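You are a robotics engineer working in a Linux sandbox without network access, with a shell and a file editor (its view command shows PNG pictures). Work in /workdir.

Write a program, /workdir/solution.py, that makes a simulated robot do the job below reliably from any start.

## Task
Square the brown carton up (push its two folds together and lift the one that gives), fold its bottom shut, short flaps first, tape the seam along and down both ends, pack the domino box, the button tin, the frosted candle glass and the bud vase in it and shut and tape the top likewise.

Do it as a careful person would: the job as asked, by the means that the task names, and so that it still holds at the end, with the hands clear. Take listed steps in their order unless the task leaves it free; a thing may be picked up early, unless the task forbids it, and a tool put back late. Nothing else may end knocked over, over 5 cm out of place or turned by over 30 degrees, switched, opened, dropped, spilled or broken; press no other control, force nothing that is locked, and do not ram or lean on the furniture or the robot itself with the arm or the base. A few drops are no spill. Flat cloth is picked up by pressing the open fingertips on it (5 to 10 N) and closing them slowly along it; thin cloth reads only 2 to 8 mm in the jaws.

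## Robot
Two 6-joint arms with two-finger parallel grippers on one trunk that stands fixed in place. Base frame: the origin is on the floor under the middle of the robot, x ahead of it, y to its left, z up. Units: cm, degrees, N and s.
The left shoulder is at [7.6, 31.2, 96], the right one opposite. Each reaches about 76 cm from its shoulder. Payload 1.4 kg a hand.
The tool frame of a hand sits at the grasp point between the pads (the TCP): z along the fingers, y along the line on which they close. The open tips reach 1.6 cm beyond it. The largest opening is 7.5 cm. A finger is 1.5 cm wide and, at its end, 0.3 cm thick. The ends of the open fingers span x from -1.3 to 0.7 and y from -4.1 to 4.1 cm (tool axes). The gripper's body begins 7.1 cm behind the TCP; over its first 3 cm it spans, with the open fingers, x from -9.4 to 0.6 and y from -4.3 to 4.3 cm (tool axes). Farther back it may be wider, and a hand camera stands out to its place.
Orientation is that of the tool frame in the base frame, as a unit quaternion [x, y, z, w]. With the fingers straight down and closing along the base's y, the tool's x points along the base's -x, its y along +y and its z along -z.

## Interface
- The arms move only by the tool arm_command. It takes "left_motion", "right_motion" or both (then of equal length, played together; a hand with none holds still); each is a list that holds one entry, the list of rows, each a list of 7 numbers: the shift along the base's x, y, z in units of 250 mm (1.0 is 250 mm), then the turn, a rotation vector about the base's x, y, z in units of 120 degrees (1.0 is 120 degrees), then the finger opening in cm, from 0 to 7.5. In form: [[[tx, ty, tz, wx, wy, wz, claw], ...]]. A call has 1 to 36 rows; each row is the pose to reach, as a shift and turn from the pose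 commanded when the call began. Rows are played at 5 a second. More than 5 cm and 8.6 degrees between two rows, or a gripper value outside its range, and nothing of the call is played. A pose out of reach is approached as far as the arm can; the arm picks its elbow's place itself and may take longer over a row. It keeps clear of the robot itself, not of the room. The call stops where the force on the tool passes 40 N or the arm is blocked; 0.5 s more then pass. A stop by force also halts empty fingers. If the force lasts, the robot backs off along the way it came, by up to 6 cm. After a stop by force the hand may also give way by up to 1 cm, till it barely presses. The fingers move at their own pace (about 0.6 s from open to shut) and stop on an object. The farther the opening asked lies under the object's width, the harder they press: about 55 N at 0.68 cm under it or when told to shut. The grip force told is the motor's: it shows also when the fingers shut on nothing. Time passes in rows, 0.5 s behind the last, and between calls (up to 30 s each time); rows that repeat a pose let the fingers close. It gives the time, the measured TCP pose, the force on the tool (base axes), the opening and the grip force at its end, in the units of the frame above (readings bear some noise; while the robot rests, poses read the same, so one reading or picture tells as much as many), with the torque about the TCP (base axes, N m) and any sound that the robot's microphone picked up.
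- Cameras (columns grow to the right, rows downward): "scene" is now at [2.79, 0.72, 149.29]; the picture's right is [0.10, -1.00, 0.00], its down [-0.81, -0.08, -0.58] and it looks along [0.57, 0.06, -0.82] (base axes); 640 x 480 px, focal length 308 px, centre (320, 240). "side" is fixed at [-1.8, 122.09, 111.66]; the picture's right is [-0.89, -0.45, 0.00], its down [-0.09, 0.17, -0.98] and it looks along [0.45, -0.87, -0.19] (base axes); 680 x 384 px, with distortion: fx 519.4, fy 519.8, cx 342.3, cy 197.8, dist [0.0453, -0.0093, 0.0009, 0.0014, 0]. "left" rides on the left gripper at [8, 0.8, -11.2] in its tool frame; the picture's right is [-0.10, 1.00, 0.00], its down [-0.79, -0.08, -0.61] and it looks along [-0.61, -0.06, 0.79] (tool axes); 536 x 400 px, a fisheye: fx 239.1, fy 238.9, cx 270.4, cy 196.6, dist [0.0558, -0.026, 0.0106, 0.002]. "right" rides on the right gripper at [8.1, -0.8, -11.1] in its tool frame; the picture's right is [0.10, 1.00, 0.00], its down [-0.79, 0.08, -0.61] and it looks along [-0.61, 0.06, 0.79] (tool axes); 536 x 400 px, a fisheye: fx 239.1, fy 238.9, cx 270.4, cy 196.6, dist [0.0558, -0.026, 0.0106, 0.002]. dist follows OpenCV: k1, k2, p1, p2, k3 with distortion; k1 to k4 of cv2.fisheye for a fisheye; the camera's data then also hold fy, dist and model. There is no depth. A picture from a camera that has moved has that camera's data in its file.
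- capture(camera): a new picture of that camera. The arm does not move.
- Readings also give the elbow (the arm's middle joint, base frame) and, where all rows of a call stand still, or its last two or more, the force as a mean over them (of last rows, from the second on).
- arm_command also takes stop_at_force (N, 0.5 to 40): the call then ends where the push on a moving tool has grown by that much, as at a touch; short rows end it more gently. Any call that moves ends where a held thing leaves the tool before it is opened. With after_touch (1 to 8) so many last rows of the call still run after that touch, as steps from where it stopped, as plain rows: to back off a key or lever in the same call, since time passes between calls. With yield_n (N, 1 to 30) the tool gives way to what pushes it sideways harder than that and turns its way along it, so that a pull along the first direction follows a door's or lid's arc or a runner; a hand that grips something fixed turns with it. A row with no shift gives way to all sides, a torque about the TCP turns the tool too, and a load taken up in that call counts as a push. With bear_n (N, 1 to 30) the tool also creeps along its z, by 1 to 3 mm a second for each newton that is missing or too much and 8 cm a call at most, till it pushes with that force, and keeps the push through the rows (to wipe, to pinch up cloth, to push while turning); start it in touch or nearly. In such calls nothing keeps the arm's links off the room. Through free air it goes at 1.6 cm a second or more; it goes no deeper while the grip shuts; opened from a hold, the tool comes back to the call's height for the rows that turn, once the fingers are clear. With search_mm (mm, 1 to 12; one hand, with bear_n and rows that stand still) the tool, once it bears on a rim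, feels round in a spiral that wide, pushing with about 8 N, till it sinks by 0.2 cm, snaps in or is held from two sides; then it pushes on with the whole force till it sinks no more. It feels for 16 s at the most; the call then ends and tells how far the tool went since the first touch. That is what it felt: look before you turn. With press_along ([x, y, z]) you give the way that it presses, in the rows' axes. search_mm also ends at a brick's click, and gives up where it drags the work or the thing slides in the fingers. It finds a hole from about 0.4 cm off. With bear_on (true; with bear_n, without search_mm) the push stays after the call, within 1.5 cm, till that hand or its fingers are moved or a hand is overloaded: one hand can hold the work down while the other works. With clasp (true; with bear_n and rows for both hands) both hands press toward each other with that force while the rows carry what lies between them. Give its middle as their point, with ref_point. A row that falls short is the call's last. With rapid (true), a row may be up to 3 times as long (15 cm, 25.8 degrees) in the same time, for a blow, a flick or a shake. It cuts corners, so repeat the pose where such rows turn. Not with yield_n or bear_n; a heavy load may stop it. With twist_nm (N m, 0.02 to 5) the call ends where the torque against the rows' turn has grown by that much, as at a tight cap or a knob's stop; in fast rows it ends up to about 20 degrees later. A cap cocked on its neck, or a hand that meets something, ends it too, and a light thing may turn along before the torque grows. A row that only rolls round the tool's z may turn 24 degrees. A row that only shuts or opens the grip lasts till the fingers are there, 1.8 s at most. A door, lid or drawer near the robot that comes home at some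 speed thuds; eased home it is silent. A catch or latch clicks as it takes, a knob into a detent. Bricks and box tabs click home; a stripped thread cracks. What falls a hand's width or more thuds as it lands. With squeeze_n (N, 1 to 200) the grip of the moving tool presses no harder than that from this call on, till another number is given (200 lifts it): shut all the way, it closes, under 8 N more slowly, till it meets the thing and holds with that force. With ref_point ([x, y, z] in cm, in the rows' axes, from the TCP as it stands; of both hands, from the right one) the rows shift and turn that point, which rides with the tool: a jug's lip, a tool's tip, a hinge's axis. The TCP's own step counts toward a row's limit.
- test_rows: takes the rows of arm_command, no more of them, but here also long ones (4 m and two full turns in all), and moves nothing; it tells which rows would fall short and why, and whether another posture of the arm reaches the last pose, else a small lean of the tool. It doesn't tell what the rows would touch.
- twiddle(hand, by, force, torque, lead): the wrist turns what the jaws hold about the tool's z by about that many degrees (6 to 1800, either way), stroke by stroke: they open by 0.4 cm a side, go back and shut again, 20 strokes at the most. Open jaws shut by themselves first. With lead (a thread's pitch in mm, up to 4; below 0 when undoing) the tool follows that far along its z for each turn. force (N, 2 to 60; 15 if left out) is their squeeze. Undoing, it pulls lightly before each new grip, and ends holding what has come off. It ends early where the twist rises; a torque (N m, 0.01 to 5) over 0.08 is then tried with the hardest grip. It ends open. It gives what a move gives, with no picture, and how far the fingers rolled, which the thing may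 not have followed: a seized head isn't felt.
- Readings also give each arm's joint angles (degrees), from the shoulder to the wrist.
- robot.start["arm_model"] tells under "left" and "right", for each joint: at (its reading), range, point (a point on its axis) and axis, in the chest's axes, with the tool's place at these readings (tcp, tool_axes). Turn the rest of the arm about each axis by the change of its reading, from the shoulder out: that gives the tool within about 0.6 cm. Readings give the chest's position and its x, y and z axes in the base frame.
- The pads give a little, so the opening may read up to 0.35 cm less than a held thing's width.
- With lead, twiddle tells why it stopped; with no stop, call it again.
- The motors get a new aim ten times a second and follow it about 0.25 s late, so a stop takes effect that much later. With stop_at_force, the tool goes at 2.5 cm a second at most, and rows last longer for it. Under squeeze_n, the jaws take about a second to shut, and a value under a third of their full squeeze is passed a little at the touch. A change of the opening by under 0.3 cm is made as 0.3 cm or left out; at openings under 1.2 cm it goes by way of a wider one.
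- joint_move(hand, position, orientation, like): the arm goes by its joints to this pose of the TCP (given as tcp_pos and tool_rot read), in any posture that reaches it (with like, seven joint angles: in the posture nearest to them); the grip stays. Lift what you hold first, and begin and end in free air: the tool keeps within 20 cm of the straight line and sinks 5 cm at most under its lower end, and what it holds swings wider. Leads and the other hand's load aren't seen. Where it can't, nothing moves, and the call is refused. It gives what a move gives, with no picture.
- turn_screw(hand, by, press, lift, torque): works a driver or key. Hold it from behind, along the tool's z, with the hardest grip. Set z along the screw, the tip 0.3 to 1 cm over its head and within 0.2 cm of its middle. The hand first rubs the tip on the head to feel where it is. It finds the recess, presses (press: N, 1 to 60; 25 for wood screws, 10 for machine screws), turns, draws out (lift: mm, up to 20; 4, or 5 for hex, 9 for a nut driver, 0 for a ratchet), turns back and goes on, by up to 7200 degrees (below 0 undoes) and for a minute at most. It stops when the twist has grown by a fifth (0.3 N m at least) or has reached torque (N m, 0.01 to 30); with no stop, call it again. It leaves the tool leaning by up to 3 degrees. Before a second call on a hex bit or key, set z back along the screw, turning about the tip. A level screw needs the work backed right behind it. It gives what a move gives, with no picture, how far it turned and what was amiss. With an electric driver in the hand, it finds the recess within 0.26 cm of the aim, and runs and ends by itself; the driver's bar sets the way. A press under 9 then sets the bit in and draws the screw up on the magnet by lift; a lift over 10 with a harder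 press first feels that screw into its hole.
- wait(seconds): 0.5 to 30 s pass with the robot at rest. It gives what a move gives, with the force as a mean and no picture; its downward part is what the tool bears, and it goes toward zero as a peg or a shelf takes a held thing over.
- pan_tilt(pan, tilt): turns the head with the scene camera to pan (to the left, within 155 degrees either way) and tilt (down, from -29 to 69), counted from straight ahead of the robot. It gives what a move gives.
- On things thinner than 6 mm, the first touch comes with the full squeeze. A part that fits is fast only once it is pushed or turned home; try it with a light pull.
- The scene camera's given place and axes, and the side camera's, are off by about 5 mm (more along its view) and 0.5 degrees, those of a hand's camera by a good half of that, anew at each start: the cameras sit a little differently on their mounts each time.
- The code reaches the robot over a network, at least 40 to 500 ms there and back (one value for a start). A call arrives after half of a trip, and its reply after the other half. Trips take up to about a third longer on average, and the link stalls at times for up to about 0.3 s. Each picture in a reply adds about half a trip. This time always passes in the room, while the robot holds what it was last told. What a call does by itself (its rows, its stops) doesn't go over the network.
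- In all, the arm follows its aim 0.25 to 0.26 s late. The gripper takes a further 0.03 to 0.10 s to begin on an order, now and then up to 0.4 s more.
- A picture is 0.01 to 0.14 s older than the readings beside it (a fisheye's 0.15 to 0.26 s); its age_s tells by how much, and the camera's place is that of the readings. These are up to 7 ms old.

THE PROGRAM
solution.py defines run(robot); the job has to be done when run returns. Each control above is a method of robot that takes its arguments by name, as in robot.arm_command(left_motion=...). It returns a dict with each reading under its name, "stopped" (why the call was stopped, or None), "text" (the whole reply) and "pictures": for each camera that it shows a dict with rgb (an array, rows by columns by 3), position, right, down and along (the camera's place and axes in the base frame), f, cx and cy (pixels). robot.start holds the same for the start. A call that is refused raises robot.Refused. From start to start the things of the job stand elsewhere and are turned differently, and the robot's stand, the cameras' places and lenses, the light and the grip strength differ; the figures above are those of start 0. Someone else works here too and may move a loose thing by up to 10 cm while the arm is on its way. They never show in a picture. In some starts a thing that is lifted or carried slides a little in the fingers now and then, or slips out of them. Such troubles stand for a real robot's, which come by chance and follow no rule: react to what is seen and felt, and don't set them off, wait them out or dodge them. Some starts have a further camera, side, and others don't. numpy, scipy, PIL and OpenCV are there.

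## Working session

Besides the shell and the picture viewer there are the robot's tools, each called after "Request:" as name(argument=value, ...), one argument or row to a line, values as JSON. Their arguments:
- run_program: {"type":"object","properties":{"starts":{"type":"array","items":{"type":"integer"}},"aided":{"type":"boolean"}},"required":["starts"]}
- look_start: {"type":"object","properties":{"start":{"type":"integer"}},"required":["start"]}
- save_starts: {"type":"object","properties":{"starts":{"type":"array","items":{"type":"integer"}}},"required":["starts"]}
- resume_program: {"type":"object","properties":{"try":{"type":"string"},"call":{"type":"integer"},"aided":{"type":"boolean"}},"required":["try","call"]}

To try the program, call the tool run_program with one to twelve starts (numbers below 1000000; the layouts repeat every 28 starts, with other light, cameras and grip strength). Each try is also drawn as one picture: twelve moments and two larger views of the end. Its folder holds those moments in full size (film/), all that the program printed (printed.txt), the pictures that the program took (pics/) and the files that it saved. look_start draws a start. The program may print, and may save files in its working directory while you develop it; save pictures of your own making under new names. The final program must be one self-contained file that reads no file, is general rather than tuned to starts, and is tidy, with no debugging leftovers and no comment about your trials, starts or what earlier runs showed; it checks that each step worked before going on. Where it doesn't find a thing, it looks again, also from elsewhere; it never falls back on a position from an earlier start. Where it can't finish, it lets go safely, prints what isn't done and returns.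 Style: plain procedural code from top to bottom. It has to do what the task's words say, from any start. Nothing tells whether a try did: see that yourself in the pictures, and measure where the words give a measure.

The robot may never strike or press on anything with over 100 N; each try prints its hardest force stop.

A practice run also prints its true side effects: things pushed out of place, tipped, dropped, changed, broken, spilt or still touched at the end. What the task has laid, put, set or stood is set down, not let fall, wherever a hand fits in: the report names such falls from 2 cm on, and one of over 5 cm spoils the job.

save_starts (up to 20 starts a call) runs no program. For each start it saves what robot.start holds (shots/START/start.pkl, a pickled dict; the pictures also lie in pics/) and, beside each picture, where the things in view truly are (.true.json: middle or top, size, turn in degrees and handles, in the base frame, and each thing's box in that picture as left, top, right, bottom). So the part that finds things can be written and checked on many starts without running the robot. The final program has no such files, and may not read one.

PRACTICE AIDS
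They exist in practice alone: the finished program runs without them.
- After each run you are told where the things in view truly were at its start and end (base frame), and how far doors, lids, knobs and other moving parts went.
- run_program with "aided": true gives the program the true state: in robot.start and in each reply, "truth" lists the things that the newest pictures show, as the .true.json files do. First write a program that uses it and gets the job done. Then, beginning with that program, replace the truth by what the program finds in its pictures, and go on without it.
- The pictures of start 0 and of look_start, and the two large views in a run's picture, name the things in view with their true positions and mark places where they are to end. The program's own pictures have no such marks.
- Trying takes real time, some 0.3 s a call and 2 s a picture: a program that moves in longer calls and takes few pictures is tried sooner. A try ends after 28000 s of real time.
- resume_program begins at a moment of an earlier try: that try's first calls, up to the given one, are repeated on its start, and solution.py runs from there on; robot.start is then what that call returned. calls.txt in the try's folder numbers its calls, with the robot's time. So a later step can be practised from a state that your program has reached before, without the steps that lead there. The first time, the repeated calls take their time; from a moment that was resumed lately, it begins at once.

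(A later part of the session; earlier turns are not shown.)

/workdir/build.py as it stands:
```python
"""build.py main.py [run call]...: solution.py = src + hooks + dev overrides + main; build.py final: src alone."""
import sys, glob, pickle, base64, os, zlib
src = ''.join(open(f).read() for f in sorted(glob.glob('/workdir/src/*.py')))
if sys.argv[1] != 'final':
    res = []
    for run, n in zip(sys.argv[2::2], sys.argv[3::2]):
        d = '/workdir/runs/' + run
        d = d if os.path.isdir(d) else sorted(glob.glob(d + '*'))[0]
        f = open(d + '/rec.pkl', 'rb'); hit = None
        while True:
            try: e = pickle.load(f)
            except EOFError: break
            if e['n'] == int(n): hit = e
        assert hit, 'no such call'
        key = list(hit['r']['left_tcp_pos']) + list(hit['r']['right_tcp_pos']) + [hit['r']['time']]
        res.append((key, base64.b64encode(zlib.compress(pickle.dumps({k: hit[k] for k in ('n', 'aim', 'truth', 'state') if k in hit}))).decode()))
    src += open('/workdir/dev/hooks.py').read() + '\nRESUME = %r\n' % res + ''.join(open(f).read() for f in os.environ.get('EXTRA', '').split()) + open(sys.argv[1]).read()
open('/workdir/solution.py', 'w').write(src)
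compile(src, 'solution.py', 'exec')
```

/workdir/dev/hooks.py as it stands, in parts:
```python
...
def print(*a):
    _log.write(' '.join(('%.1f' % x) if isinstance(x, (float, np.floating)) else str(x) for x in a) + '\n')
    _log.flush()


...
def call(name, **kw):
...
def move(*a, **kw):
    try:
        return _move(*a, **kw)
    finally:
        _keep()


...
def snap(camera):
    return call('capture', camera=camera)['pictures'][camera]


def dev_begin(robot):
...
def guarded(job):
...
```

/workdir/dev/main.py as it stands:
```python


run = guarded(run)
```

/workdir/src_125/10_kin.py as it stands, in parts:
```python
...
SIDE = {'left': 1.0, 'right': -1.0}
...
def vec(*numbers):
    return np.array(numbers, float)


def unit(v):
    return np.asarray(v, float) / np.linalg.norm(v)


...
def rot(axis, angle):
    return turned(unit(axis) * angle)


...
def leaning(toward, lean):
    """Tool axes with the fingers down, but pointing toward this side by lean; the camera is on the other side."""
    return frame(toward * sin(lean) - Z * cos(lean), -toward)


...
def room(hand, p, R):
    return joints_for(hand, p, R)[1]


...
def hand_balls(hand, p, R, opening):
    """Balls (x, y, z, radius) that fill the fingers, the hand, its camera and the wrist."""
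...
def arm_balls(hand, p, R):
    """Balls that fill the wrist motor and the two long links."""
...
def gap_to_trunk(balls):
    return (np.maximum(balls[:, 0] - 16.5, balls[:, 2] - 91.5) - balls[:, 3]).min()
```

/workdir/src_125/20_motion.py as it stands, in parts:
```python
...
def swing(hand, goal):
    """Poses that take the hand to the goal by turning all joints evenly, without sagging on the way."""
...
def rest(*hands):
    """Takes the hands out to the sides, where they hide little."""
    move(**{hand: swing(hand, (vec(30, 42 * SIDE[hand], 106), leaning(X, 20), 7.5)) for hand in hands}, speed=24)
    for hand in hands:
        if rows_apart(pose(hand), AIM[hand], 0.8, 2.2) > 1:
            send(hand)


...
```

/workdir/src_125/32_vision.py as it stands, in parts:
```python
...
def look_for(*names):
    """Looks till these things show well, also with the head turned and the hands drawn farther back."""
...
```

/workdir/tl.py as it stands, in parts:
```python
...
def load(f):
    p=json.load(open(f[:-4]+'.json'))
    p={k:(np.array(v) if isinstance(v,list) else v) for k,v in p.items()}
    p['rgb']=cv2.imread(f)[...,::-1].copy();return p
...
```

```bash
cd /workdir && awk '/MARK 14 /{f=1} f' runs/125_start49/log.txt | grep -v 'capture' | cut -c1-215 | head -120
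```

```text
MARK 14 turn_over  332 t=556
    see 5836/0.98 (1) [49.8 -0.5 86.6] turn 79.0 shear -2.0 flaps [90.0, 78.0, 90.0, 90.0] ERR [0.1 0.1 0.2] -0.7 max 0.8
     wall 88.2 bot 90 - 92 - [49.6 -0.6 86.6] 77.6
#334 t=561 | L [49.8  8.9 95.6] e[-0.8 -0.  -1. ] r[1. 3. 0.] F[1. 1. 2.] g5.96 | R [47.  -9.4 96.4] e[ 0.1  0.1 -0.2] r[ 0. -0. -0.] F[-1. -1.  1.] g6.05  
#335 t=563 | L [50.   5.7 92.9] e[ 0.8  1.1 -0.9] r[ 3. -1.  2.] F[-1. -2.  1.] g5.99 | R [47.5 -6.6 93.3] e[-0.  -1.4 -0.9] r[-3.  1. -2.] F[1. 4. 0.] g6.08  
    body [49.8 -0.5 86.7] long [0.98, -0.17, -0.0] across [0.2, 0.98, -0.01]
#336 t=565 | L [47.5  3.7 93. ] e[ 0.3  1.2 -0.9] r[2. 1. 2.] F[-0. -3.  1.] g5.99 | R [47.2 -8.8 93.2] e[ 0.4 -1.3 -0.7] r[-3.  0. -2.] F[-0.  3.  1.] g6.08  
    body [48.5 -2.3 86.6] long [1.0, -0.02, 0.0] across [0.05, 1.0, 0.0]
#337 t=568 | L [ 48.    7.3 105.1] e[ 0.3 -0.1  0.5] r[-0. -2. -0.] F[-1. -0. -1.] g5.96 | R [ 47.2 -12.1 104.4] e[ 0.2  0.2 -0.2] r[-0. -0.  0.] F[-1. -1.  1.] g6.05  
    body [48.5 -2.5 86.6] long [1.0, -0.02, 0.0] across [0.05, 1.0, 0.0]
#338 t=570 | L [ 29.7  41.8 106.2] e[-0.3 -0.2  0.2] r[-1. -0.  1.] F[ 1.  1. -1.] g7.45 | R [ 30.  -41.5 106.1] e[-0.   0.5  0.1] r[ 1. -0. -1.] F[ 0. -1. -1.] g7.50  
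#339 t=571 | L [ 29.6  42.  106.1] e[-0.4  0.   0.1] r[-0.  0.  0.] F[ 1.  0. -1.] g7.45 | R [ 29.7 -41.7 106. ] e[-0.3  0.3 -0. ] r[0. 1. 0.] F[ 0. -0. -0.] g7.50  
MARK 14 turn_over  339 t=571
    see 5982/0.98 5977/0.98 (2) [48.6 -2.5 86.6] turn 88.2 shear -2.0 flaps [86.0, 78.0, 90.0, 90.0] ERR [-0.   0.   0.3] -1.8 max 0.8
     wall 88.2 bot 90 - 91 -
#341 t=574 | L [ 36.    7.7 101. ] e[-0.4 -0.1 -0.4] r[ 1.  1. -0.] F[ 0. -0.  1.] g5.99 | R [ 35.8 -12.  101.3] e[ 0.  -0.  -0.1] r[-1.  0.  0.] F[-0.  0.  0.] g6.02  
#342 t=576 | L [36.3  6.7 91.8] e[ 0.1 -0.  -0.6] r[0. 1. 0.] F[-6.  6.  5.] g5.99 | R [ 35.3 -10.8  92.3] e[-0.3  0.1 -0.2] r[-0.  1. -0.] F[ 1.  1. -0.] g6.02  
#343 t=578 | L [35.8  6.7 87.5] e[-0.4  0.2 -1. ] r[1. 2. 0.] F[-0.  0.  1.] g5.99 | R [ 35.1 -10.8  87.7] e[-0.6 -0.2 -0.8] r[-1.  2. -0.] F[2. 2. 1.] g6.02  
#344 t=580 | L [38.8  3.8 88.5] e[ 0.6  0.9 -0.6] r[1. 0. 3.] F[-2. -1.  1.] g5.99 | R [38.5 -8.4 88.6] e[ 0.6 -1.1 -0.3] r[-1.  0. -3.] F[-0.  3.  0.] g6.05  
    body [50.  -2.7 86.6] long [1.0, -0.07, -0.02] across [0.24, 0.97, 0.0]
#345 t=582 | L [38.8  4.3 93.3] e[ 0.8  1.4 -0.9] r[2. 1. 4.] F[-0. -4.  0.] g5.99 | R [38.5 -8.  93.9] e[ 0.7 -0.9 -0.3] r[-1. -0. -3.] F[-1.  2.  0.] g6.05  
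    body [49.8 -2.5 87.8] long [0.92, -0.1, -0.39] across [0.21, 0.97, 0.15]
#346 t=583 | L [40.2  4.6 98.1] e[ 1.2  1.4 -1. ] r[ 3. -0.  4.] F[-3. -2.  2.] g6.02 | R [40.  -7.8 98.8] e[ 1.2 -0.9 -0.2] r[-1. -2. -3.] F[-4. -0.  2.] g6.05  
    body [49.8 -2.5 88.5] long [0.72, -0.12, -0.69] across [0.2, 0.95, 0.23]
#347 t=585 | L [ 41.1   4.8 100.5] e[ 0.8  1.4 -1.2] r[ 4. -0.  4.] F[-2. -3.  2.] g6.02 | R [ 41.   -7.6 101.3] e[ 1.  -1.  -0.4] r[-2. -2. -3.] F[-2.  3.  1.] g6.05  
    body [49.1 -2.4 88.5] long [0.56, -0.11, -0.82] across [0.12, 0.96, 0.24]
#348 t=586 | L [ 42.7   5.  100.6] e[ 0.7  1.3 -0.9] r[ 3. -1.  2.] F[-1. -4.  1.] g6.02 | R [ 43.1  -7.7 101.1] e[ 1.3 -1.4 -0.4] r[-3. -3. -3.] F[-2.  4.  0.] g6.05  
    body [49.2 -1.9 88.4] long [0.51, -0.08, -0.85] across [0.12, 0.97, 0.21]
#349 t=587 | L [ 44.5   5.1 100.4] e[0.7 1.1 0.9] r[ 1. -3.  1.] F[-1. -5. -3.] g6.05 | R [45.  -7.7 99.4] e[ 1.4 -1.6 -0. ] r[-3. -3. -2.] F[-2.  6. -1.] g6.02  
    body [49.4 -1.7 88.2] long [0.39, -0.05, -0.92] across [0.15, 0.97, 0.18]
#350 t=589 | L [44.4  5.3 98.3] e[0.5 1.1 1.9] r[-3. -1.  1.] F[ 0. -6. -7.] g6.05 | R [45.1 -7.8 97.3] e[ 1.5 -1.5  0.9] r[ 0. -3. -2.] F[-2.  6. -5.] g6.02  
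    body [50.4 -1.8 87.8] long [0.21, -0.04, -0.98] across [0.26, 0.96, 0.13]
#351 t=591 | L [44.6  5.5 98.3] e[ 1.3 -6.4 -6.4] r[-5. 18. -1.] F[ 1. 34. 20.] g6.02 | R [45.1 -7.8 97. ] e[ 2.6  6.  -7.7] r[ 4. 16.  0.] F[ -4. -38.  27.] g6.02 stopped in row 1 (right hand): the held thing left 
IN turn_over:1740 tip_over:1165 go:1156
Trouble: stopped in row 1 (right hand): the held thing left the tool; the commanded pose is now the measured one
#352 t=594 | L [ 44.5   7.3 103.9] e[-0.2 -0.  -0.1] r[ 0.  0. -0.] F[0. 0. 0.] g7.50 | R [ 44.8  -9.6 103.3] e[-0.1  0.  -0.7] r[-0.  1. -0.] F[-0. -1.  2.] g7.50  
#353 t=597 | L [ 29.9  41.7 106.1] e[-0.1 -0.3  0.1] r[-1.  1.  1.] F[ 1.  1. -1.] g7.50 | R [ 29.5 -41.2 106.3] e[-0.5  0.8  0.3] r[ 1.  0. -1.] F[ 1. -1. -3.] g7.50  
#354 joint_move 
MARK 14 turn_over  354 t=597
    see 2142/0.39 4469/0.88 (2) [55.1 -1.7 86.6] turn 89.5 shear -2.0 flaps [80.0, 76.0, 106.0, 90.0] ERR [ 3.5 -0.4  1.3] -19.7 max 7.2
#356 t=602 | L [54.   7.6 96.7] e[-0.1 -0.1  0. ] r[-1.  0. -1.] F[ 1.  0. -0.] g5.99 | R [ 54.1 -10.8  96.4] e[ 0.3  0.3 -0.2] r[-0. -0. -0.] F[-1. -1.  1.] g6.13  
#357 t=606 | L [55.3  4.4 97.3] e[1.8 1.3 3.4] r[-2. -4.  2.] F[ 1. -6. -7.] g5.99 | R [55.1 -8.5 96. ] e[ 1.7 -2.   2.1] r[ 0. -3. -3.] F[ 1.  7. -5.] g5.94  
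    body [57.8 -1.7 85.3] long [-0.0, 0.04, -1.0] across [-0.01, 1.0, 0.01]
#358 t=608 | L [50.5  3.6 97.6] e[3.3 1.1 3.6] r[-3. -8.  4.] F[-2. -5. -7.] g5.99 | R [50.  -9.3 96. ] e[ 3.1 -1.8  2.2] r[ 0. -7. -4.] F[-2.  6. -5.] g5.88  
    body [54.  -2.5 85.7] long [0.09, 0.04, -1.0] across [0.03, 1.0, 0.0]
#359 t=611 | L [ 47.5   6.9 104.7] e[-0.3 -0.4  0.1] r[-1. -0. -1.] F[0. 1. 0.] g5.96 | R [ 46.9 -11.9 104.5] e[-0.1  0.3 -0.1] r[1. 0. 1.] F[ 0. -1.  0.] g5.85  
    body [52.5 -1.7 85.3] long [-0.0, 0.03, -1.0] across [-0.01, 1.0, 0.01]
#360 t=614 | L [ 29.3  41.5 105.9] e[-0.7 -0.5 -0.1] r[-0.  0.  1.] F[ 1.  0. -0.] g7.45 | R [ 29.7 -42.  106. ] e[-0.3  0.   0. ] r[ 0.  1. -0.] F[ 1. -0. -1.] g7.45  
#361 joint_move 
#362 t=615 | L [ 29.2  41.6 105.8] e[-0.8 -0.4 -0.2] r[-0.  1.  0.] F[1. 0. 0.] g7.45 | R [ 29.6 -42.  106. ] e[-0.4  0.   0. ] r[0. 1. 0.] F[ 1. -0. -1.] g7.45  
#363 joint_move 
MARK 14 turn_over  363 t=616
    see 4669/0.82 4420/0.31 4413/0.35 (10) [49.9 -1.9 86.6] turn 90.1 shear -2.0 flaps [77.0, 74.0, 108.0, 90.0] ERR [ 1.9 -0.2 -0.6] -14.6 max 6.7
#365 t=622 | L [ 37.    8.2 101.3] e[-0.3  0.2 -0. ] r[ 1.  0. -0.] F[ 2. -3. -1.] g5.96 | R [ 37.4 -12.  101.1] e[ 0.  -0.3 -0.3] r[-1.  0. -0.] F[ 1.  1. -0.] g5.96  
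#366 t=623 | L [36.8  7.5 91.1] e[-0.5  0.5 -1.3] r[1. 3. 0.] F[ 1. -0.  1.] g5.96 | R [ 36.5 -11.1  91.3] e[-0.7 -0.3 -1.2] r[-1.  3. -0.] F[2. 2. 0.] g5.96  
#367 t=624 | L [36.9  6.9 87.5] e[-0.3  0.3 -1. ] r[1. 2. 0.] F[-0.  0.  1.] g5.96 | R [ 36.9 -10.8  87.7] e[-0.4 -0.3 -0.8] r[-1.  2.  0.] F[2. 2. 0.] g5.96  
#368 t=627 | L [39.9  4.2 88.2] e[ 0.6  1.  -0.8] r[1. 1. 3.] F[-2. -1.  1.] g5.99 | R [39.9 -8.  88.4] e[ 0.6 -1.  -0.4] r[-1.  0. -3.] F[-0.  3.  0.] g5.96  
    body [52.5 -1.6 85.5] long [-0.0, 0.03, -1.0] across [-0.01, 1.0, -0.01]
#369 t=628 | L [39.9  4.3 94. ] e[ 0.9  1.1 -0.3] r[ 1. -1.  4.] F[-1. -4. -0.] g5.99 | R [40.  -7.6 94.5] e[ 1.  -0.8  0.4] r[-0. -2. -3.] F[-2.  2. -0.] g5.99  
    body [50.6 -2.2 86.2] long [-0.53, 0.07, -0.84] across [0.08, 1.0, -0.01]
#370 t=630 | L [40.4  3.5 99.7] e[0.6 0.2 0.5] r[-0. -2.  1.] F[-1. -1. -1.] g5.96 | R [40.6 -6.8 99.6] e[ 0.8 -0.1  0.6] r[ 0. -2. -1.] F[-2. -1. -0.] g5.96  
    body [43.5 -0.4 79.5] long [-0.99, 0.12, 0.0] across [0.08, 1.0, -0.04]
#371 t=631 | L [ 41.2   3.4 102.2] e[ 0.4 -0.2  0.4] r[-0. -2.  0.] F[-1.  1. -0.] g5.96 | R [ 41.1  -6.3 101.8] e[0.3 0.2 0.2] r[ 0. -1. -0.] F[-1. -1.  0.] g5.96  
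    body [43.4 -0.9 79.2] long [-0.99, 0.12, 0.0] across [0.09, 1.0, 0.01]
#372 t=633 | L [ 42.5   3.8 101.6] e[ 0.3 -0.   0. ] r[-0. -1.  0.] F[-1.  0.  0.] g5.96 | R [ 42.5  -6.2 101.3] e[ 0.3  0.1 -0.1] r[-0. -1. -0.] F[-1. -1.  1.] g5.96  
    body [43.4 -0.9 79.2] long [-0.99, 0.12, 0.0] across [0.09, 1.0, 0.01]
#373 t=634 | L [44.   3.9 99.3] e[ 0.3 -0.1 -0.2] r[ 0. -1.  0.] F[-1.  1.  1.] g5.96 | R [43.8 -6.  99.2] e[ 0.1  0.1 -0.2] r[-1. -0. -0.] F[-0. -1.  1.] g5.96  
    body [43.4 -0.9 79.2] long [-0.99, 0.12, 0.0] across [0.09, 1.0, 0.01]
#374 t=635 | L [43.9  4.3 96.4] e[0.2 0.1 0. ] r[0. 0. 0.] F[-0. -0. -0.] g5.96 | R [43.8 -6.  96.7] e[0.  0.2 0.3] r[ 0. -0. -0.] F[-0. -0. -0.] g5.96  
    body [43.4 -0.9 79.2] long [-0.99, 0.12, 0.0] across [0.09, 1.0, 0.01]
#375 t=638 | L [ 43.1  11.8 104.7] e[ 0.2 -0.1  0. ] r[-0. -0. -0.] F[-0.  0.  0.] g5.96 | R [ 43.2 -13.8 104.7] e[ 0.2  0.1 -0. ] r[ 0. -1.  0.] F[-1. -1.  0.] g5.96  
    body [44.4  1.3 79.2] long [-1.0, -0.01, 0.0] across [-0.05, 1.0, 0.01]
#376 t=641 | L [ 29.8  41.9 106. ] e[-0.2 -0.1 -0. ] r[-1. -0.  1.] F[ 0.  0. -0.] g7.48 | R [ 29.8 -42.  105.9] e[-0.2 -0.  -0.1] r[ 1. -0. -1.] F[-0. -0.  0.] g7.45  
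MARK 14 turn_over  376 t=641
    see 5091/0.86 5332/0.95 (2) [44.4  1.4 86.6] turn 90.1 shear -2.0 flaps [92.0, 74.0, 96.0, 90.0] ERR [ 0.   0.1 -1.4] -3.4 max 1.8
     wall 87.9 bot - - - - [44.4  1.3 79.2] -87.4
#378 t=645 | L [43.5 10.9 96.2] e[ 0.2  0.2 -0.4] r[0. 0. 0.] F[-0.  0.  1.] g5.99 | R [43.5 -8.2 96.3] e[ 0.2 -0.2 -0.3] r[-0.  0. -0.] F[-0. -0.  1.] g5.99  
#379 t=647 | L [43.5  7.5 93.5] e[ 0.4  0.9 -0.4] r[ 2. -0.  1.] F[-0. -3. -0.] g5.99 | R [43.4 -4.7 93.3] e[ 0.4 -0.9 -0.7] r[-2.  0. -2.] F[-0.  2.  0.] g5.99  
    body [44.4  1.5 79.5] long [-1.0, -0.0, 0.01] across [-0.05, 1.0, 0.01]
#380 t=650 | L [47.3  3.5 93.3] e[ 0.2  1.  -0.6] r[2. 1. 1.] F[ 0. -3.  0.] g5.99 | R [46.6 -8.5 93.1] e[-0.2 -1.  -0.8] r[-2.  0. -2.] F[-0.  3.  1.] g5.99  
    body [48.  -2.4 79.2] long [-1.0, 0.04, 0.0] across [0.01, 1.0, 0.01]
#381 t=653 | L [ 48.1   7.2 105.4] e[ 0.4 -0.2  0.8] r[-0. -2.  0.] F[-1. -0. -1.] g5.99 | R [ 47.3 -12.2 104.8] e[0.2 0.1 0.1] r[ 0. -1. -0.] F[-1. -0. -0.] g5.99  
    body [48.  -2.4 79.2] long [-1.0, 0.04, 0.0] across [0.01, 1.0, 0.01]
#382 t=655 | L [ 29.8  42.  106.2] e[-0.2 -0.   0.2] r[-1.  0.  1.] F[ 1.  0. -1.] g7.48 | R [ 29.9 -41.7 105.9] e[-0.1  0.3 -0.1] r[ 1. -0. -1.] F[-0. -1.  0.] g7.50  
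#383 t=656 | L [ 29.6  42.1 106.1] e[-0.4  0.1  0.1] r[-0.  1.  0.] F[ 1. -0. -1.] g7.48 | R [ 29.7 -41.9 105.8] e[-0.3  0.1 -0.2] r[ 0.  0. -0.] F[ 0. -0.  1.] g7.50  
MARK 14 turn_over  383 t=656
    see 5300/0.94 5297/0.95 (2) [48.6 -2.4 86.6] turn 86.5 shear -2.0 flaps [83.0, 74.0, 96.0, 90.0] ERR [ 0.4  0.  -1.4] -3.8 max 2.1
#385 t=660 | L [ 36.5   8.2 101.2] e[-0.2  0.  -0.2] r[ 0.  0. -0.] F[ 0. -0.  0.] g6.02 | R [ 35.4 -11.8 101.5] e[-0.1 -0.4  0.1] r[-0.  0. -0.] F[ 2.  3. -2.] g5.99  
#386 t=662 | L [36.4  7.4 92. ] e[-0.1  0.1 -0.5] r[ 1.  1. -0.] F[-0.  1.  1.] g6.02 | R [ 35.4 -10.6  92.2] e[-0.  -0.2 -0.3] r[-0.  1. -0.] F[0. 0. 0.] g5.99  
#387 t=663 | L [36.5  7.1 88. ] e[-0.   0.2 -0.5] r[ 0.  1. -0.] F[-0.  1.  1.] g6.02 | R [ 35.4 -10.4  88.2] e[-0.1 -0.2 -0.2] r[-0.  1. -0.] F[ 1.  1. -0.] g5.99  
#388 t=666 | L [39.   4.2 88.6] e[ 0.7  0.8 -0.3] r[1. 0. 3.] F[-2. -1.  1.] g6.05 | R [38.3 -8.  88.7] e[ 0.6 -1.1 -0.3] r[-1.  0. -3.] F[ 1.  4. -1.] g5.99  
    body [51.2 -3.2 79.3] long [-0.99, 0.12, 0.0] across [0.08, 1.0, -0.02]
#389 t=667 | L [38.9  4.6 93.3] e[ 0.8  1.3 -0.9] r[2. 0. 3.] F[-1. -3.  0.] g6.05 | R [38.3 -7.5 94.2] e[ 0.7 -0.9 -0. ] r[-1. -1. -2.] F[ 1.  4. -1.] g5.99  
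    body [48.9 -3.  82.1] long [-0.96, 0.15, 0.23] across [0.1, 0.99, -0.06]
#390 t=668 | L [40.2  4.7 98.2] e[ 1.   1.2 -0.8] r[ 2. -0.  4.] F[-2. -2.  1.] g6.05 | R [39.8 -7.4 99.2] e[ 1.2 -0.9  0.1] r[-1. -2. -3.] F[-3.  1.  1.] g5.99  
    body [46.3 -2.5 84.6] long [-0.83, 0.16, 0.54] across [0.12, 0.99, -0.05]
#391 t=670 | L [ 41.2   4.9 100.7] e[ 0.8  1.2 -1. ] r[ 3. -0.  3.] F[-2. -3.  1.] g6.05 | R [ 40.6  -7.4 101.4] e[ 0.7 -1.  -0.4] r[-2. -1. -3.] F[-1.  3.  0.] g5.99  
    body [43.  -1.7 85.8] long [-0.63, 0.14, 0.77] across [0.16, 0.99, -0.02]
#392 t=671 | L [ 42.9   5.  100.7] e[ 0.8  1.2 -0.8] r[ 3. -1.  2.] F[-1. -3.  1.] g6.05 | R [ 42.6  -7.3 101.6] e[ 1.  -1.1  0.1] r[-2. -2. -2.] F[-1.  4. -1.] g5.99  
    body [43.6 -1.4 85.8] long [-0.62, 0.11, 0.78] across [0.12, 0.99, 0.0]
#393 t=673 | L [ 44.8   5.  100.6] e[0.8 1.  1.2] r[-0. -4.  0.] F[-1. -5. -4.] g6.08 | R [44.  -7.7 99.2] e[ 0.6 -1.6 -0.3] r[-3. -1. -2.] F[-0.  6. -1.] g6.02  
    body [44.4 -1.5 86. ] long [-0.57, 0.09, 0.82] across [0.08, 1.0, 0.0]
#394 t=674 | L [ 44.4   5.2 100. ] e[0.4 1.1 3.7] r[-3. -2.  0.] F[  1.  -9. -10.] g6.10 | R [43.8 -7.9 98.8] e[ 0.3 -1.6  2.4] r[ 1. -1. -2.] F[ 1. 10. -9.] g6.05  
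    body [44.2 -1.5 86. ] long [-0.57, 0.08, 0.81] across [0.08, 1.0, -0.01]
#395 t=676 | L [44.5  8.  98.4] e[ 0.8 -3.9 -6.3] r[-1. 17. -1.] F[ 4. 22. 19.] g6.05 | R [ 43.3 -10.3  98.1] e[ 1.2  3.5 -6.6] r[ 1. 17.  0.] F[  0. -25.  23.] g5.99 stopped in row 6 (right hand): the held thing le
IN turn_over:1740 tip_over:1165 go:1156
Trouble: stopped in row 6 (right hand): the held thing left the tool; the commanded pose is now the measured one
#396 t=679 | L [ 44.5   9.9 104.2] e[0.1 0.2 0.2] r[ 0. -0. -0.] F[ 0. -1. -1.] g7.50 | R [ 43.2 -11.9 104.1] e[0.1 0.1 0.1] r[-0. -0.  0.] F[ 0.  0. -0.] g7.50  
#397 t=682 | L [ 30.   41.7 105.9] e[ 0.  -0.3 -0.1] r[-0. -0.  1.] F[-0.  0.  1.] g7.50 | R [ 29.8 -41.7 106.4] e[-0.2  0.3  0.4] r[ 1.  0. -1.] F[ 1. -1. -3.] g7.50  
MARK 14 turn_over  397 t=682
    see 4066/0.99 4827/0.99 (2) [58.9 -3.  86.6] turn 90.8 shear -2.0 flaps [83.0, 74.0, 98.0, 90.0]
#399 t=687 | L [ 57.8   5.7 100.5] e[ 0.2 -0.6  3.9] r[-6. -3. -1.] F[ 2. -1. -7.] g6.13 | R [ 58.  -12.5  96.5] e[ 0.  -0.1 -0.2] r[ 0.  0. -0.] F[-1. -0.  0.] g6.05 stopped in row 16 (left hand): the arm was block
IN turn_over:1738 in_place:1668 steer:1144
Trouble: stopped in row 16 (left hand): the arm was blocked (hand on something outside); the commanded pose is now the measured one
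#400 t=690 | L [ 54.5   9.1 105.1] e[0.1 0.3 1.1] r[ 1. -1.  0.] F[ 1. -3. -1.] g7.50 | R [ 52.4 -15.5 103.8] e[-0.1  0.1 -0.2] r[-0.  0.  0.] F[ 0. -0.  1.] g7.50  
#401 t=692 | L [ 30.4  41.8 108.2] e[ 0.4 -0.2  2.1] r[ 1. -3. -2.] F[  2.   2. -12.] g7.50 | R [ 29.7 -41.7 106. ] e[-0.3  0.3 -0. ] r[ 0.  1. -0.] F[ 1. -0. -0.] g7.50  
#402 joint_move 
MARK 14 turn_over  402 t=693
    see 4698/0.99 5089/0.99 (2) [59.3 -3.8 86.6] turn 90.1 shear -2.0 flaps [88.0, 80.0, 98.0, 90.0] ERR [3.1 1.3 0.2] 3.4 max 6.1
#404 t=698 | L [56.7  5.1 98.6] e[-1.2 -0.6  2.2] r[-3.  1. -1.] F[ 3. -1. -4.] g6.13 | R [ 58.1 -13.3  96.3] e[-0.1 -0.2 -0.3] r[ 0.  1. -0.] F[1. 0. 0.] g5.99  
```

```bash
cd /workdir && cat t26.py; ./py t26.py 125_start49 340 355 364 377 384 398 403
```

```text
from ev import *
import sys
run=sys.argv[1]; want=list(map(int,sys.argv[2:])); ims=[]
for n,f,e in caps(run):
    if n in want:
        a=gam(bgr(load(f)['rgb']),0.7)[110:300,230:450]; ims.append(cv2.resize(a,None,fx=2.3,fy=2.3,interpolation=cv2.INTER_CUBIC))
mont(ims,'v/a.png',3,labels=list(map(str,want)))
```

View /workdir/v/a.png

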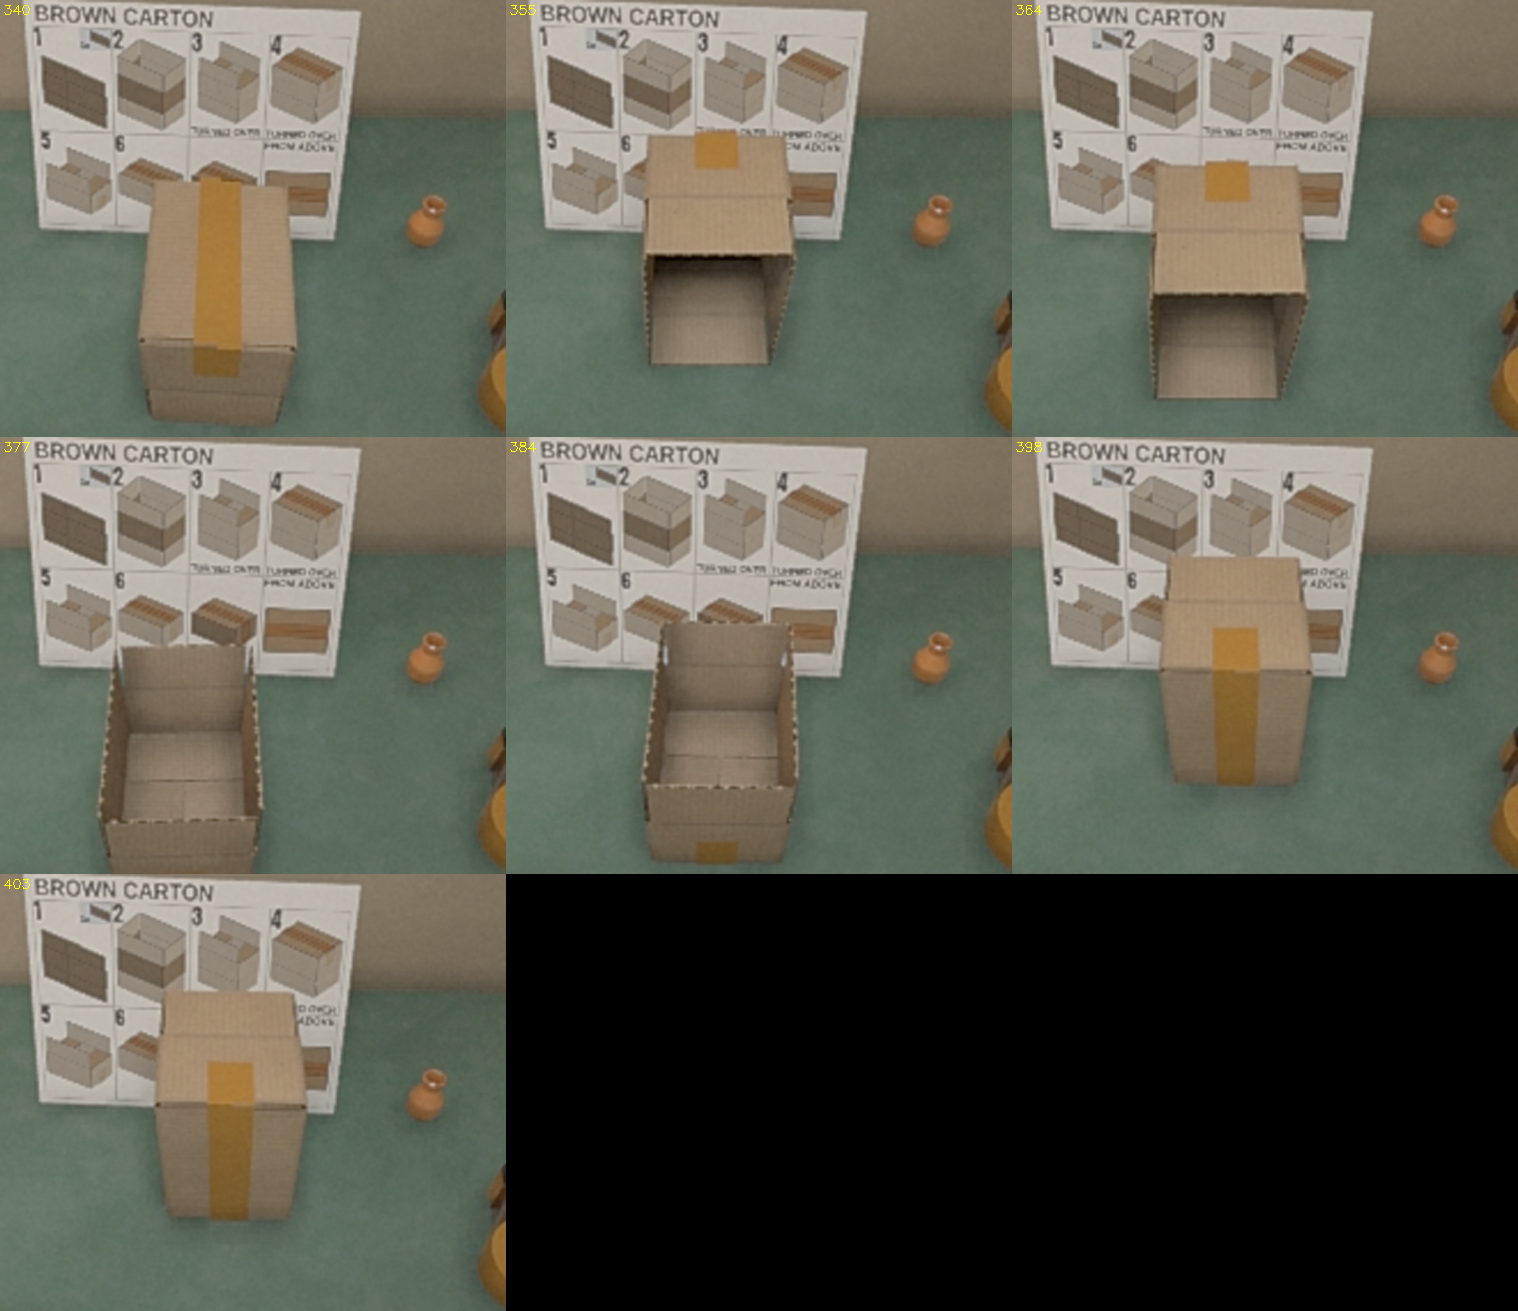

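```bash
cd /workdir && grep -v '^#' runs/125_start25/log.txt | grep -n 'MARK\|plan\|look\|pack hold\|vase\|PLACES\|array\|draw' | cut -c1-260 | head -50; grep -v '^#' runs/125_start54/log.txt | awk '/MARK 1[4-7] /{f=1} f' | grep 'MARK\|look\|see' | cut -c1-220 | head -24; ls runs/125_start54/pics | tail -5; python - <<'EOF'
import json
t=json.load(open('/workdir/shots/3/pics/000_right.true.json'))
print(type(t)); 
for e in (t if isinstance(t,list) else t.get('things',t)): print(e)
EOF
```

```text
1:MARK 1 survey  0 t=0
3:    look box [-0.9, -1.2] 0; tin [-0.8, -1.5] -3; vase [-0.4, -0.4]; glass [-0.9, -0.2]; tall [-0.5, -1.0] -5; short [-0.5, -1.2] -0; gun [-0.6, 0.0] 2
4:{'flat': array([ 48. , -14.5,  74. ]), 'folding': array([42. , -3.5]), 'packing': array([43. , -3.5]), 'bottom': array([46.,  0.]), 'top': array([45.,  0.])}
5:calibrate (array([-0.2, -0.4]), np.float64(0.8848298885627183)) (array([-0.1, -0.6]), np.float64(0.8917058351375556))
6:    look box [-0.8, -0.7] 0; tin [-0.7, -1.0] -2; vase [-0.3, 0.1]; glass [-0.7, 0.2]; tall [-0.3, -0.5] -5; short [-0.3, -0.8] 0; gun [-0.3, 0.4] 0
7:(array([ 49.1, -50.8]), 5) (array([ 47.4, -48.1]), 34)
8:MARK 2 move_gun gun aside 8 t=15
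9:    look box [-0.8, -0.7] 0; tin [-0.7, -0.9] -4; vase [-0.3, 0.1]; glass [-0.8, 0.2]; tall [-0.3, -0.5] -4; short [-0.3, -0.8] -1; gun [-0.4, 0.4] 0
14:MARK 2 move_gun gun aside 23 t=35
15:    look box [-0.8, -0.7] 0; tin [-0.6, -1.0] -1; vase [-0.3, 0.1]; glass [-0.7, 0.2]; tall [-0.3, -0.5] -4; short [-0.4, -0.8] -1; gun [-0.3, 0.6] 1
16:MARK 3 make_room  24 t=35
19:    look box [-0.8, -0.7] 2; tin [-0.6, -1.1] -2; vase [-0.3, 0.1]; glass [-0.8, 0.2]; tall [-0.3, -0.5] -4; short [-0.4, -0.8] -0; gun [-0.4, 0.5] 1
20:plan bud vase ('right', (90, 35, 0, 0, 0), (array([ 67., -41.]), np.float64(-100.22216863363613)))
21:hand sees bud vase 7.9 [ 0.2 -4.2  0. ] 0.0 [ 0.1 -2.6 -2. ]
23:Trouble: the bud vase is not where it was
24:MARK 3 make_room  30 t=49
27:    look box [-0.8, -0.7] 0; tin [-0.6, -1.1] -2; vase [-0.3, 0.1]; glass [-0.7, 0.2]; tall [-0.3, -0.5] -4; short [-0.4, -0.8] -0; gun [-0.3, 0.5] 1
28:plan bud vase None
29:plan frosted candle glass ('right', (-45, 35, 0, 0, 0), (array([ 67., -35.]), np.float64(15.314100160497297)))
34:MARK 3 make_room  48 t=76
36:    look box [-0.8, -0.7] 0; tin [-0.6, -1.1] -2; vase [-0.3, 0.1]; glass [-0.9, 0.3]; tall [-0.3, -0.5] -4; short [-0.4, -0.8] -1; gun [-0.4, 0.5] 1
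37:plan bud vase None
38:MARK 4 place_flat  50 t=76
41:MARK 4 place_flat  62 t=97
44:MARK 5 prepare domino box 63 t=97
45:    look box [-0.8, -0.7] 2; tin [-0.6, -1.1] -2; vase [-0.3, 0.1]; glass [-0.9, 0.3]; tall [-0.3, -0.5] -4; short [-0.4, -0.8] -0; gun [-0.3, 0.6] 1
46:plan domino box ('left', (0, 42, 0, 12, 0), (array([61., 25.]), np.float64(-30.194428907734807)))
51:MARK 5 prepare domino box 80 t=124
52:    look box [-1.0, -0.8] 2; tin [-0.6, -1.1] -2; vase [-0.3, 0.1]; glass [-0.8, 0.3]; tall [-0.2, -0.4] -9; short [-0.4, -0.8] -0; gun [-0.2, 0.5] 0
53:MARK 6 prepare button tin 81 t=124
54:    look box [-0.9, -0.8] 2; tin [-0.6, -1.1] -2; vase [-0.3, 0.1]; glass [-0.9, 0.3]; tall [-0.2, -0.4] -8; short [-0.3, -0.8] -0; gun [-0.4, 0.5] 2
55:MARK 7 prepare bud vase 82 t=124
56:    look box [-0.9, -0.8] 2; tin [-0.6, -1.1] -2; vase [-0.3, 0.1]; glass [-0.9, 0.3]; tall [-0.2, -0.4] -8; short [-0.3, -0.8] -0; gun [-0.3, 0.5] 1
57:plan bud vase None
58:MARK 8 prepare frosted candle glass 83 t=124
59:    look box [-0.9, -0.8] 2; tin [-0.6, -1.1] -2; vase [-0.3, 0.1]; glass [-0.9, 0.3]; tall [-0.1, -0.4] -8; short [-0.3, -0.8] -1; gun [-0.4, 0.5] 1
60:MARK 9 make_room  84 t=124
63:    look box [-0.9, -0.8] 2; tin [-0.6, -1.1] -2; vase [-0.3, 0.1]; glass [-0.9, 0.3]; tall [-0.1, -0.4] -10; short [-0.3, -0.8] 2; gun [-0.3, 0.5] 1
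64:plan bud vase None
65:MARK 10 open_carton  86 t=124
73:MARK 10 open_carton  97 t=151
87:MARK bent 112 t=186
109:MARK 10 open_carton  135 t=230
112:MARK 11 shut_short_flaps  136 t=230
135:MARK 11 shut_short_flaps  152 t=254
142:MARK 11 shut_short_flaps  161 t=275
145:MARK 12 shut_long_flaps  162 t=275
151:MARK 12 shut_long_flaps  170 t=295
176:MARK 12 shut_long_flaps  187 t=320
201:MARK 12 shut_long_flaps  204 t=345
MARK 14 turn_over  296 t=496
    see 5313/0.87 (1) [48.9  0.3 86.6] turn 76.0 shear -2.0 flaps [90.0, 90.0, 90.0, 90.0] ERR [ 0.  -0.1  0. ] -0.7 max 0.3
MARK 14 turn_over  303 t=512
    see 5257/0.88 5257/0.89 (2) [48.3 -2.4 86.6] turn 86.7 shear -2.0 flaps [90.0, 90.0, 90.0, 90.0] ERR [-0.1 -0.1  0. ] -0.5 max 0.4
MARK 14 turn_over  316 t=535
    see 5697/0.85 4620/-0.04 (2) [44.7 -0.9 85.6] turn -3.9 shear -2.0 flaps [0.0, 0.0, 0.0, 0.0] ERR [-0.2 -0.2  0.3] 0.2 max 0.6
MARK 14 turn_over  327 t=562
    see 6460/0.90 4841/0.04 (2) [43.7 -4.3 79.1] turn 0.2 shear -2.0 flaps [-1.0, -3.0, 0.0, -2.0] ERR [ 0.1 -0.3 -0.1] 1.9 max 0.7
MARK 15 pack domino box 328 t=562
    see 6468/0.90 (1) [43.7 -4.3 79.1] turn -0.4 shear -2.0 flaps [-1.0, -3.0, 0.0, -2.0] ERR [ 0.1 -0.3 -0.1] 1.3 max 0.6
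    look box [0.2, 0.2] -0; tin [0.1, 0.4] 3; vase [0.4, -0.2]; glass [0.2, -0.4]; tall [0.1, 0.3] -1; short [0.0, 0.4] 3; gun [0.0, -0.5] 2
hand sees domino box 7.0 [ 1.7 -1.1  0. ] -1.5 [ 1.1 -0.3  1. ]
hand sees domino box 6.7 [ 0.3 -0.8  0. ] -1.5 [ 0.1 -0.5  0.4]
MARK 15 pack domino box 345 t=592
    see 5861/0.93 (1) [45.  -4.1 79.1] turn 0.9 shear -2.0 flaps [-1.0, -2.0, -2.0, -2.0] ERR [ 0.1 -0.3 -0.1] 1.9 max 0.8
MARK 16 pack button tin 346 t=592
    see 5872/0.93 (1) [44.9 -4.1 79.1] turn 0.6 shear -2.0 flaps [-1.0, -2.0, -2.0, -2.0] ERR [ 0.1 -0.3 -0.1] 1.5 max 0.7
    look tin [0.1, 0.4] 3; vase UNSEEN [0.4, -0.2]; glass [0.2, -0.4]; tall [0.1, 0.3] -2; short [0.0, 0.4] 4; gun [0.0, -0.5] 2
hand sees button tin 7.4 [ 1.5 -0.1  0. ] -2.2 [0.8 0.1 0.7]
hand sees button tin 8.0 [2.4 0.  0. ] -3.0 [1.5 0.2 1.1]
MARK 16 pack button tin 363 t=624
    see 5899/0.93 (1) [44.8 -3.9 79.1] turn 1.3 shear -2.0 flaps [-2.0, -2.0, -4.0, -1.0] ERR [ 0.1 -0.4 -0.1] 2.2 max 0.9
MARK 17 pack bud vase 364 t=624
    see 5899/0.93 (1) [44.8 -3.9 79.1] turn 0.9 shear -2.0 flaps [-2.0, -2.0, -4.0, -1.0] ERR [ 0.  -0.4 -0.1] 1.8 max 0.8
514_right.png
516_right.json
516_right.png
527_scene.json
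527_scene.png
<class 'dict'>
{'name': 'brown carton', 'centre': [34.5, 5.5, 74.2], 'size': [22.0, 10.1, 0.4], 'yaw': -90.0, 'tilt': 0, 'foot_top_z': [74.0, 74.3]}
{'name': 'domino box', 'centre': [55.8, 20.7, 75.7], 'size': [11.0, 5.0, 3.4], 'yaw': -171.0, 'tilt': 0, 'foot_top_z': [74.0, 77.4], 'box': [463, 225, 498, 264]}
{'name': 'brown carton inside', 'top': [30.0, 5.5, 81.8], 'size': [20.8, 13.8], 'yaw': -90.0}
{'name': 'button tin', 'centre': [54.7, 30.5, 75.7], 'size': [8.5, 5.2, 3.4], 'yaw': 125.0, 'tilt': 0, 'foot_top_z': [74.0, 77.4], 'box': [486, 227, 514, 256]}
{'name': 'frosted candle glass', 'centre': [54.8, -4.5, 77.2], 'size': [5.4, 5.3, 6.4], 'yaw': -79.0, 'tilt': 0, 'foot_top_z': [74.0, 80.4], 'box': [406, 231, 440, 269]}
{'name': 'bud vase', 'centre': [51.6, -26.7, 77.6], 'size': [4.8, 4.7, 7.2], 'yaw': -38.0, 'tilt': 0, 'foot_top_z': [74.0, 81.2]}
{'name': 'tall shaker', 'centre': [31.5, 26.0, 78.7], 'size': [7.6, 3.9, 9.5], 'yaw': -81.0, 'tilt': 0, 'foot_top_z': [74.0, 83.5], 'box': [522, 164, 557, 200]}
{'name': 'red tape gun', 'centre': [39.9, -40.8, 76.9], 'size': [30.7, 12.5, 5.8], 'yaw': 6.0, 'tilt': 0, 'foot_top_z': [74.0, 79.8], 'handles': [[30.7, -43.5, 76.9]], 'box': [239, 73, 315, 257]}
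{'name': 'brown carton left wall', 'centre': [34.5, 9.0, 74.8], 'moves': 'turns', 'axis': [-1.0, 0.0, 0.0], 'pivot': [34.5, 1.5, 74.9], 'now': 2.0, 'shut_open': [90.0, 0.0], 'box': [466, 149, 521, 195]}
{'name': 'short shaker', 'centre': [27.5, 40.0, 76.7], 'size': [6.0, 3.9, 5.5], 'yaw': -101.0, 'tilt': 0, 'foot_top_z': [74.0, 79.5], 'box': [551, 160, 557, 175]}
{'name': 'brown carton left bottom flap', 'centre': [26.0, 9.0, 74.8], 'handles': [[23.0, 6.6, 74.9]], 'moves': 'turns', 'axis': [0.0, -1.0, 0.03], 'pivot': [29.8, 9.0, 74.8], 'now': 0.0, 'shut_open': [90.0, 0.0], 'box': [484, 113, 536, 164]}
{'name': 'brown carton left top flap', 'centre': [43.0, 9.0, 74.8], 'handles': [[46.0, 9.0, 74.8]], 'moves': 'turns', 'axis': [0.0, 1.0, -0.03], 'pivot': [39.2, 9.0, 74.8], 'now': 0.0, 'shut_open': [90.0, 0.0], 'box': [452, 190, 501, 220]}
{'name': 'brown carton front bottom flap', 'centre': [25.6, 5.5, 74.2], 'handles': [[22.6, 9.1, 74.2]], 'moves': 'turns', 'axis': [0.0, 1.0, 0.0], 'pivot': [29.4, 5.5, 74.2], 'now': 0.0, 'shut_open': [90.0, 0.0], 'box': [482, 106, 535, 157]}
{'name': 'brown carton front top flap', 'centre': [43.4, 5.5, 74.2], 'handles': [[46.4, 5.5, 74.2]], 'moves': 'turns', 'axis': [0.0, -1.0, 0.0], 'pivot': [39.6, 5.5, 74.2], 'now': 0.0, 'shut_open': [90.0, 0.0]}
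{'name': 'brown carton right bottom flap', 'centre': [26.0, -13.0, 74.4], 'handles': [[23.0, -10.6, 74.4]], 'moves': 'turns', 'axis': [0.0, 1.0, -0.03], 'pivot': [29.8, -13.0, 74.4], 'now': -0.0, 'shut_open': [90.0, 0.0], 'box': [402, 82, 427, 130]}
{'name': 'brown carton right wall', 'centre': [34.5, -13.0, 74.4], 'moves': 'turns', 'axis': [-1.0, 0.0, 0.0], 'pivot': [34.5, -5.5, 74.3], 'now': 2.0, 'shut_open': [90.0, 0.0], 'box': [384, 127, 409, 179]}
```

```bash
cd /workdir && cat ns.py | head -60; cat > dev/cal.py <<'EOF'


def job(robot):
    dev_begin(robot)
    rest('left', 'right')
    call('pan_tilt', pan=0, tilt=55)
    look_for('carton')
    rng = np.random.default_rng(1)
    for hand in ('right', 'left'):
        s = SIDE[hand]
        n = 0
        while n < 30:
            p = vec(rng.uniform(28, 56), s * rng.uniform(-8, 32), rng.uniform(90, 100))
            R = leaning(rot(Z, rng.uniform(-100, 100)) @ X, rng.uniform(0, 50)) @ rot(Z, rng.uniform(-30, 30))
            cam, look_ = p + R @ vec(8, 0, -11), R @ vec(-0.61, 0, 0.79)
            to = unit(vec(52, 0, 76) - cam)
            balls = np.vstack([hand_balls(hand, p, R, 7.5), arm_balls(hand, p, R)])
            if room(hand, p, R) < 8 or to @ look_ < 0.8 or (balls[:, 2] - balls[:, 3]).min() < 87 or gap_to_trunk(balls[:-17]) < 2 or balls[:, 0].max() > 60:
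                continue
            n += 1
            try:
                move(**{hand: swing(hand, (p, R, 7.5))})
                call('wait', seconds=0.5)
                snap(hand)
            except Trouble as t:
                print('Trouble', t)
        rest(hand)


run = guarded(job)
EOF
python build.py dev/cal.py
```

```text
"""offline namespace with the current src"""
import glob,json,pickle
exec(''.join(open(f).read() for f in sorted(glob.glob('/workdir/src/*.py'))))
from tl import rdir,load,pics,bgr,gam,pin,rec,truth,flat_of,mont
np.set_printoptions(suppress=True,linewidth=200,precision=2)
def rpose(r,h): return vec(*r[h+'_tcp_pos']),Rotation.from_quat(r[h+'_tool_rot']).as_matrix()
def gun_balls(p,R):
    pts=[(4.2+2.3*cos(a),0.9+2.3*sin(a),0,2.9) for a in range(0,360,45)]+[(u,-1.72,-0.7,1.8) for u in (-13.5,-11,-8,-5,-2)]
    pts+=[(14.1,-5.1,w,1.3) for w in (-1.7,0,1.7)]+[(12.9,-2.6,w,0.8) for w in (-1.7,1.7)]+[(10,-3,w,1.5) for w in (-1.7,1.5)]
    b=np.array(pts); b[:,:3]=p+(b[:,:3]-HANDLE)@(R@WORKING[1].T).T
    return b
def balls(h,P): return np.vstack([hand_balls(h,*P[:2],P[2]),arm_balls(h,*P[:2])])
def bgap(a,b): return float((np.linalg.norm(a[:,None,:3]-b[None,:,:3],axis=2)-a[:,None,3]-b[None,:,3]).min())
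```

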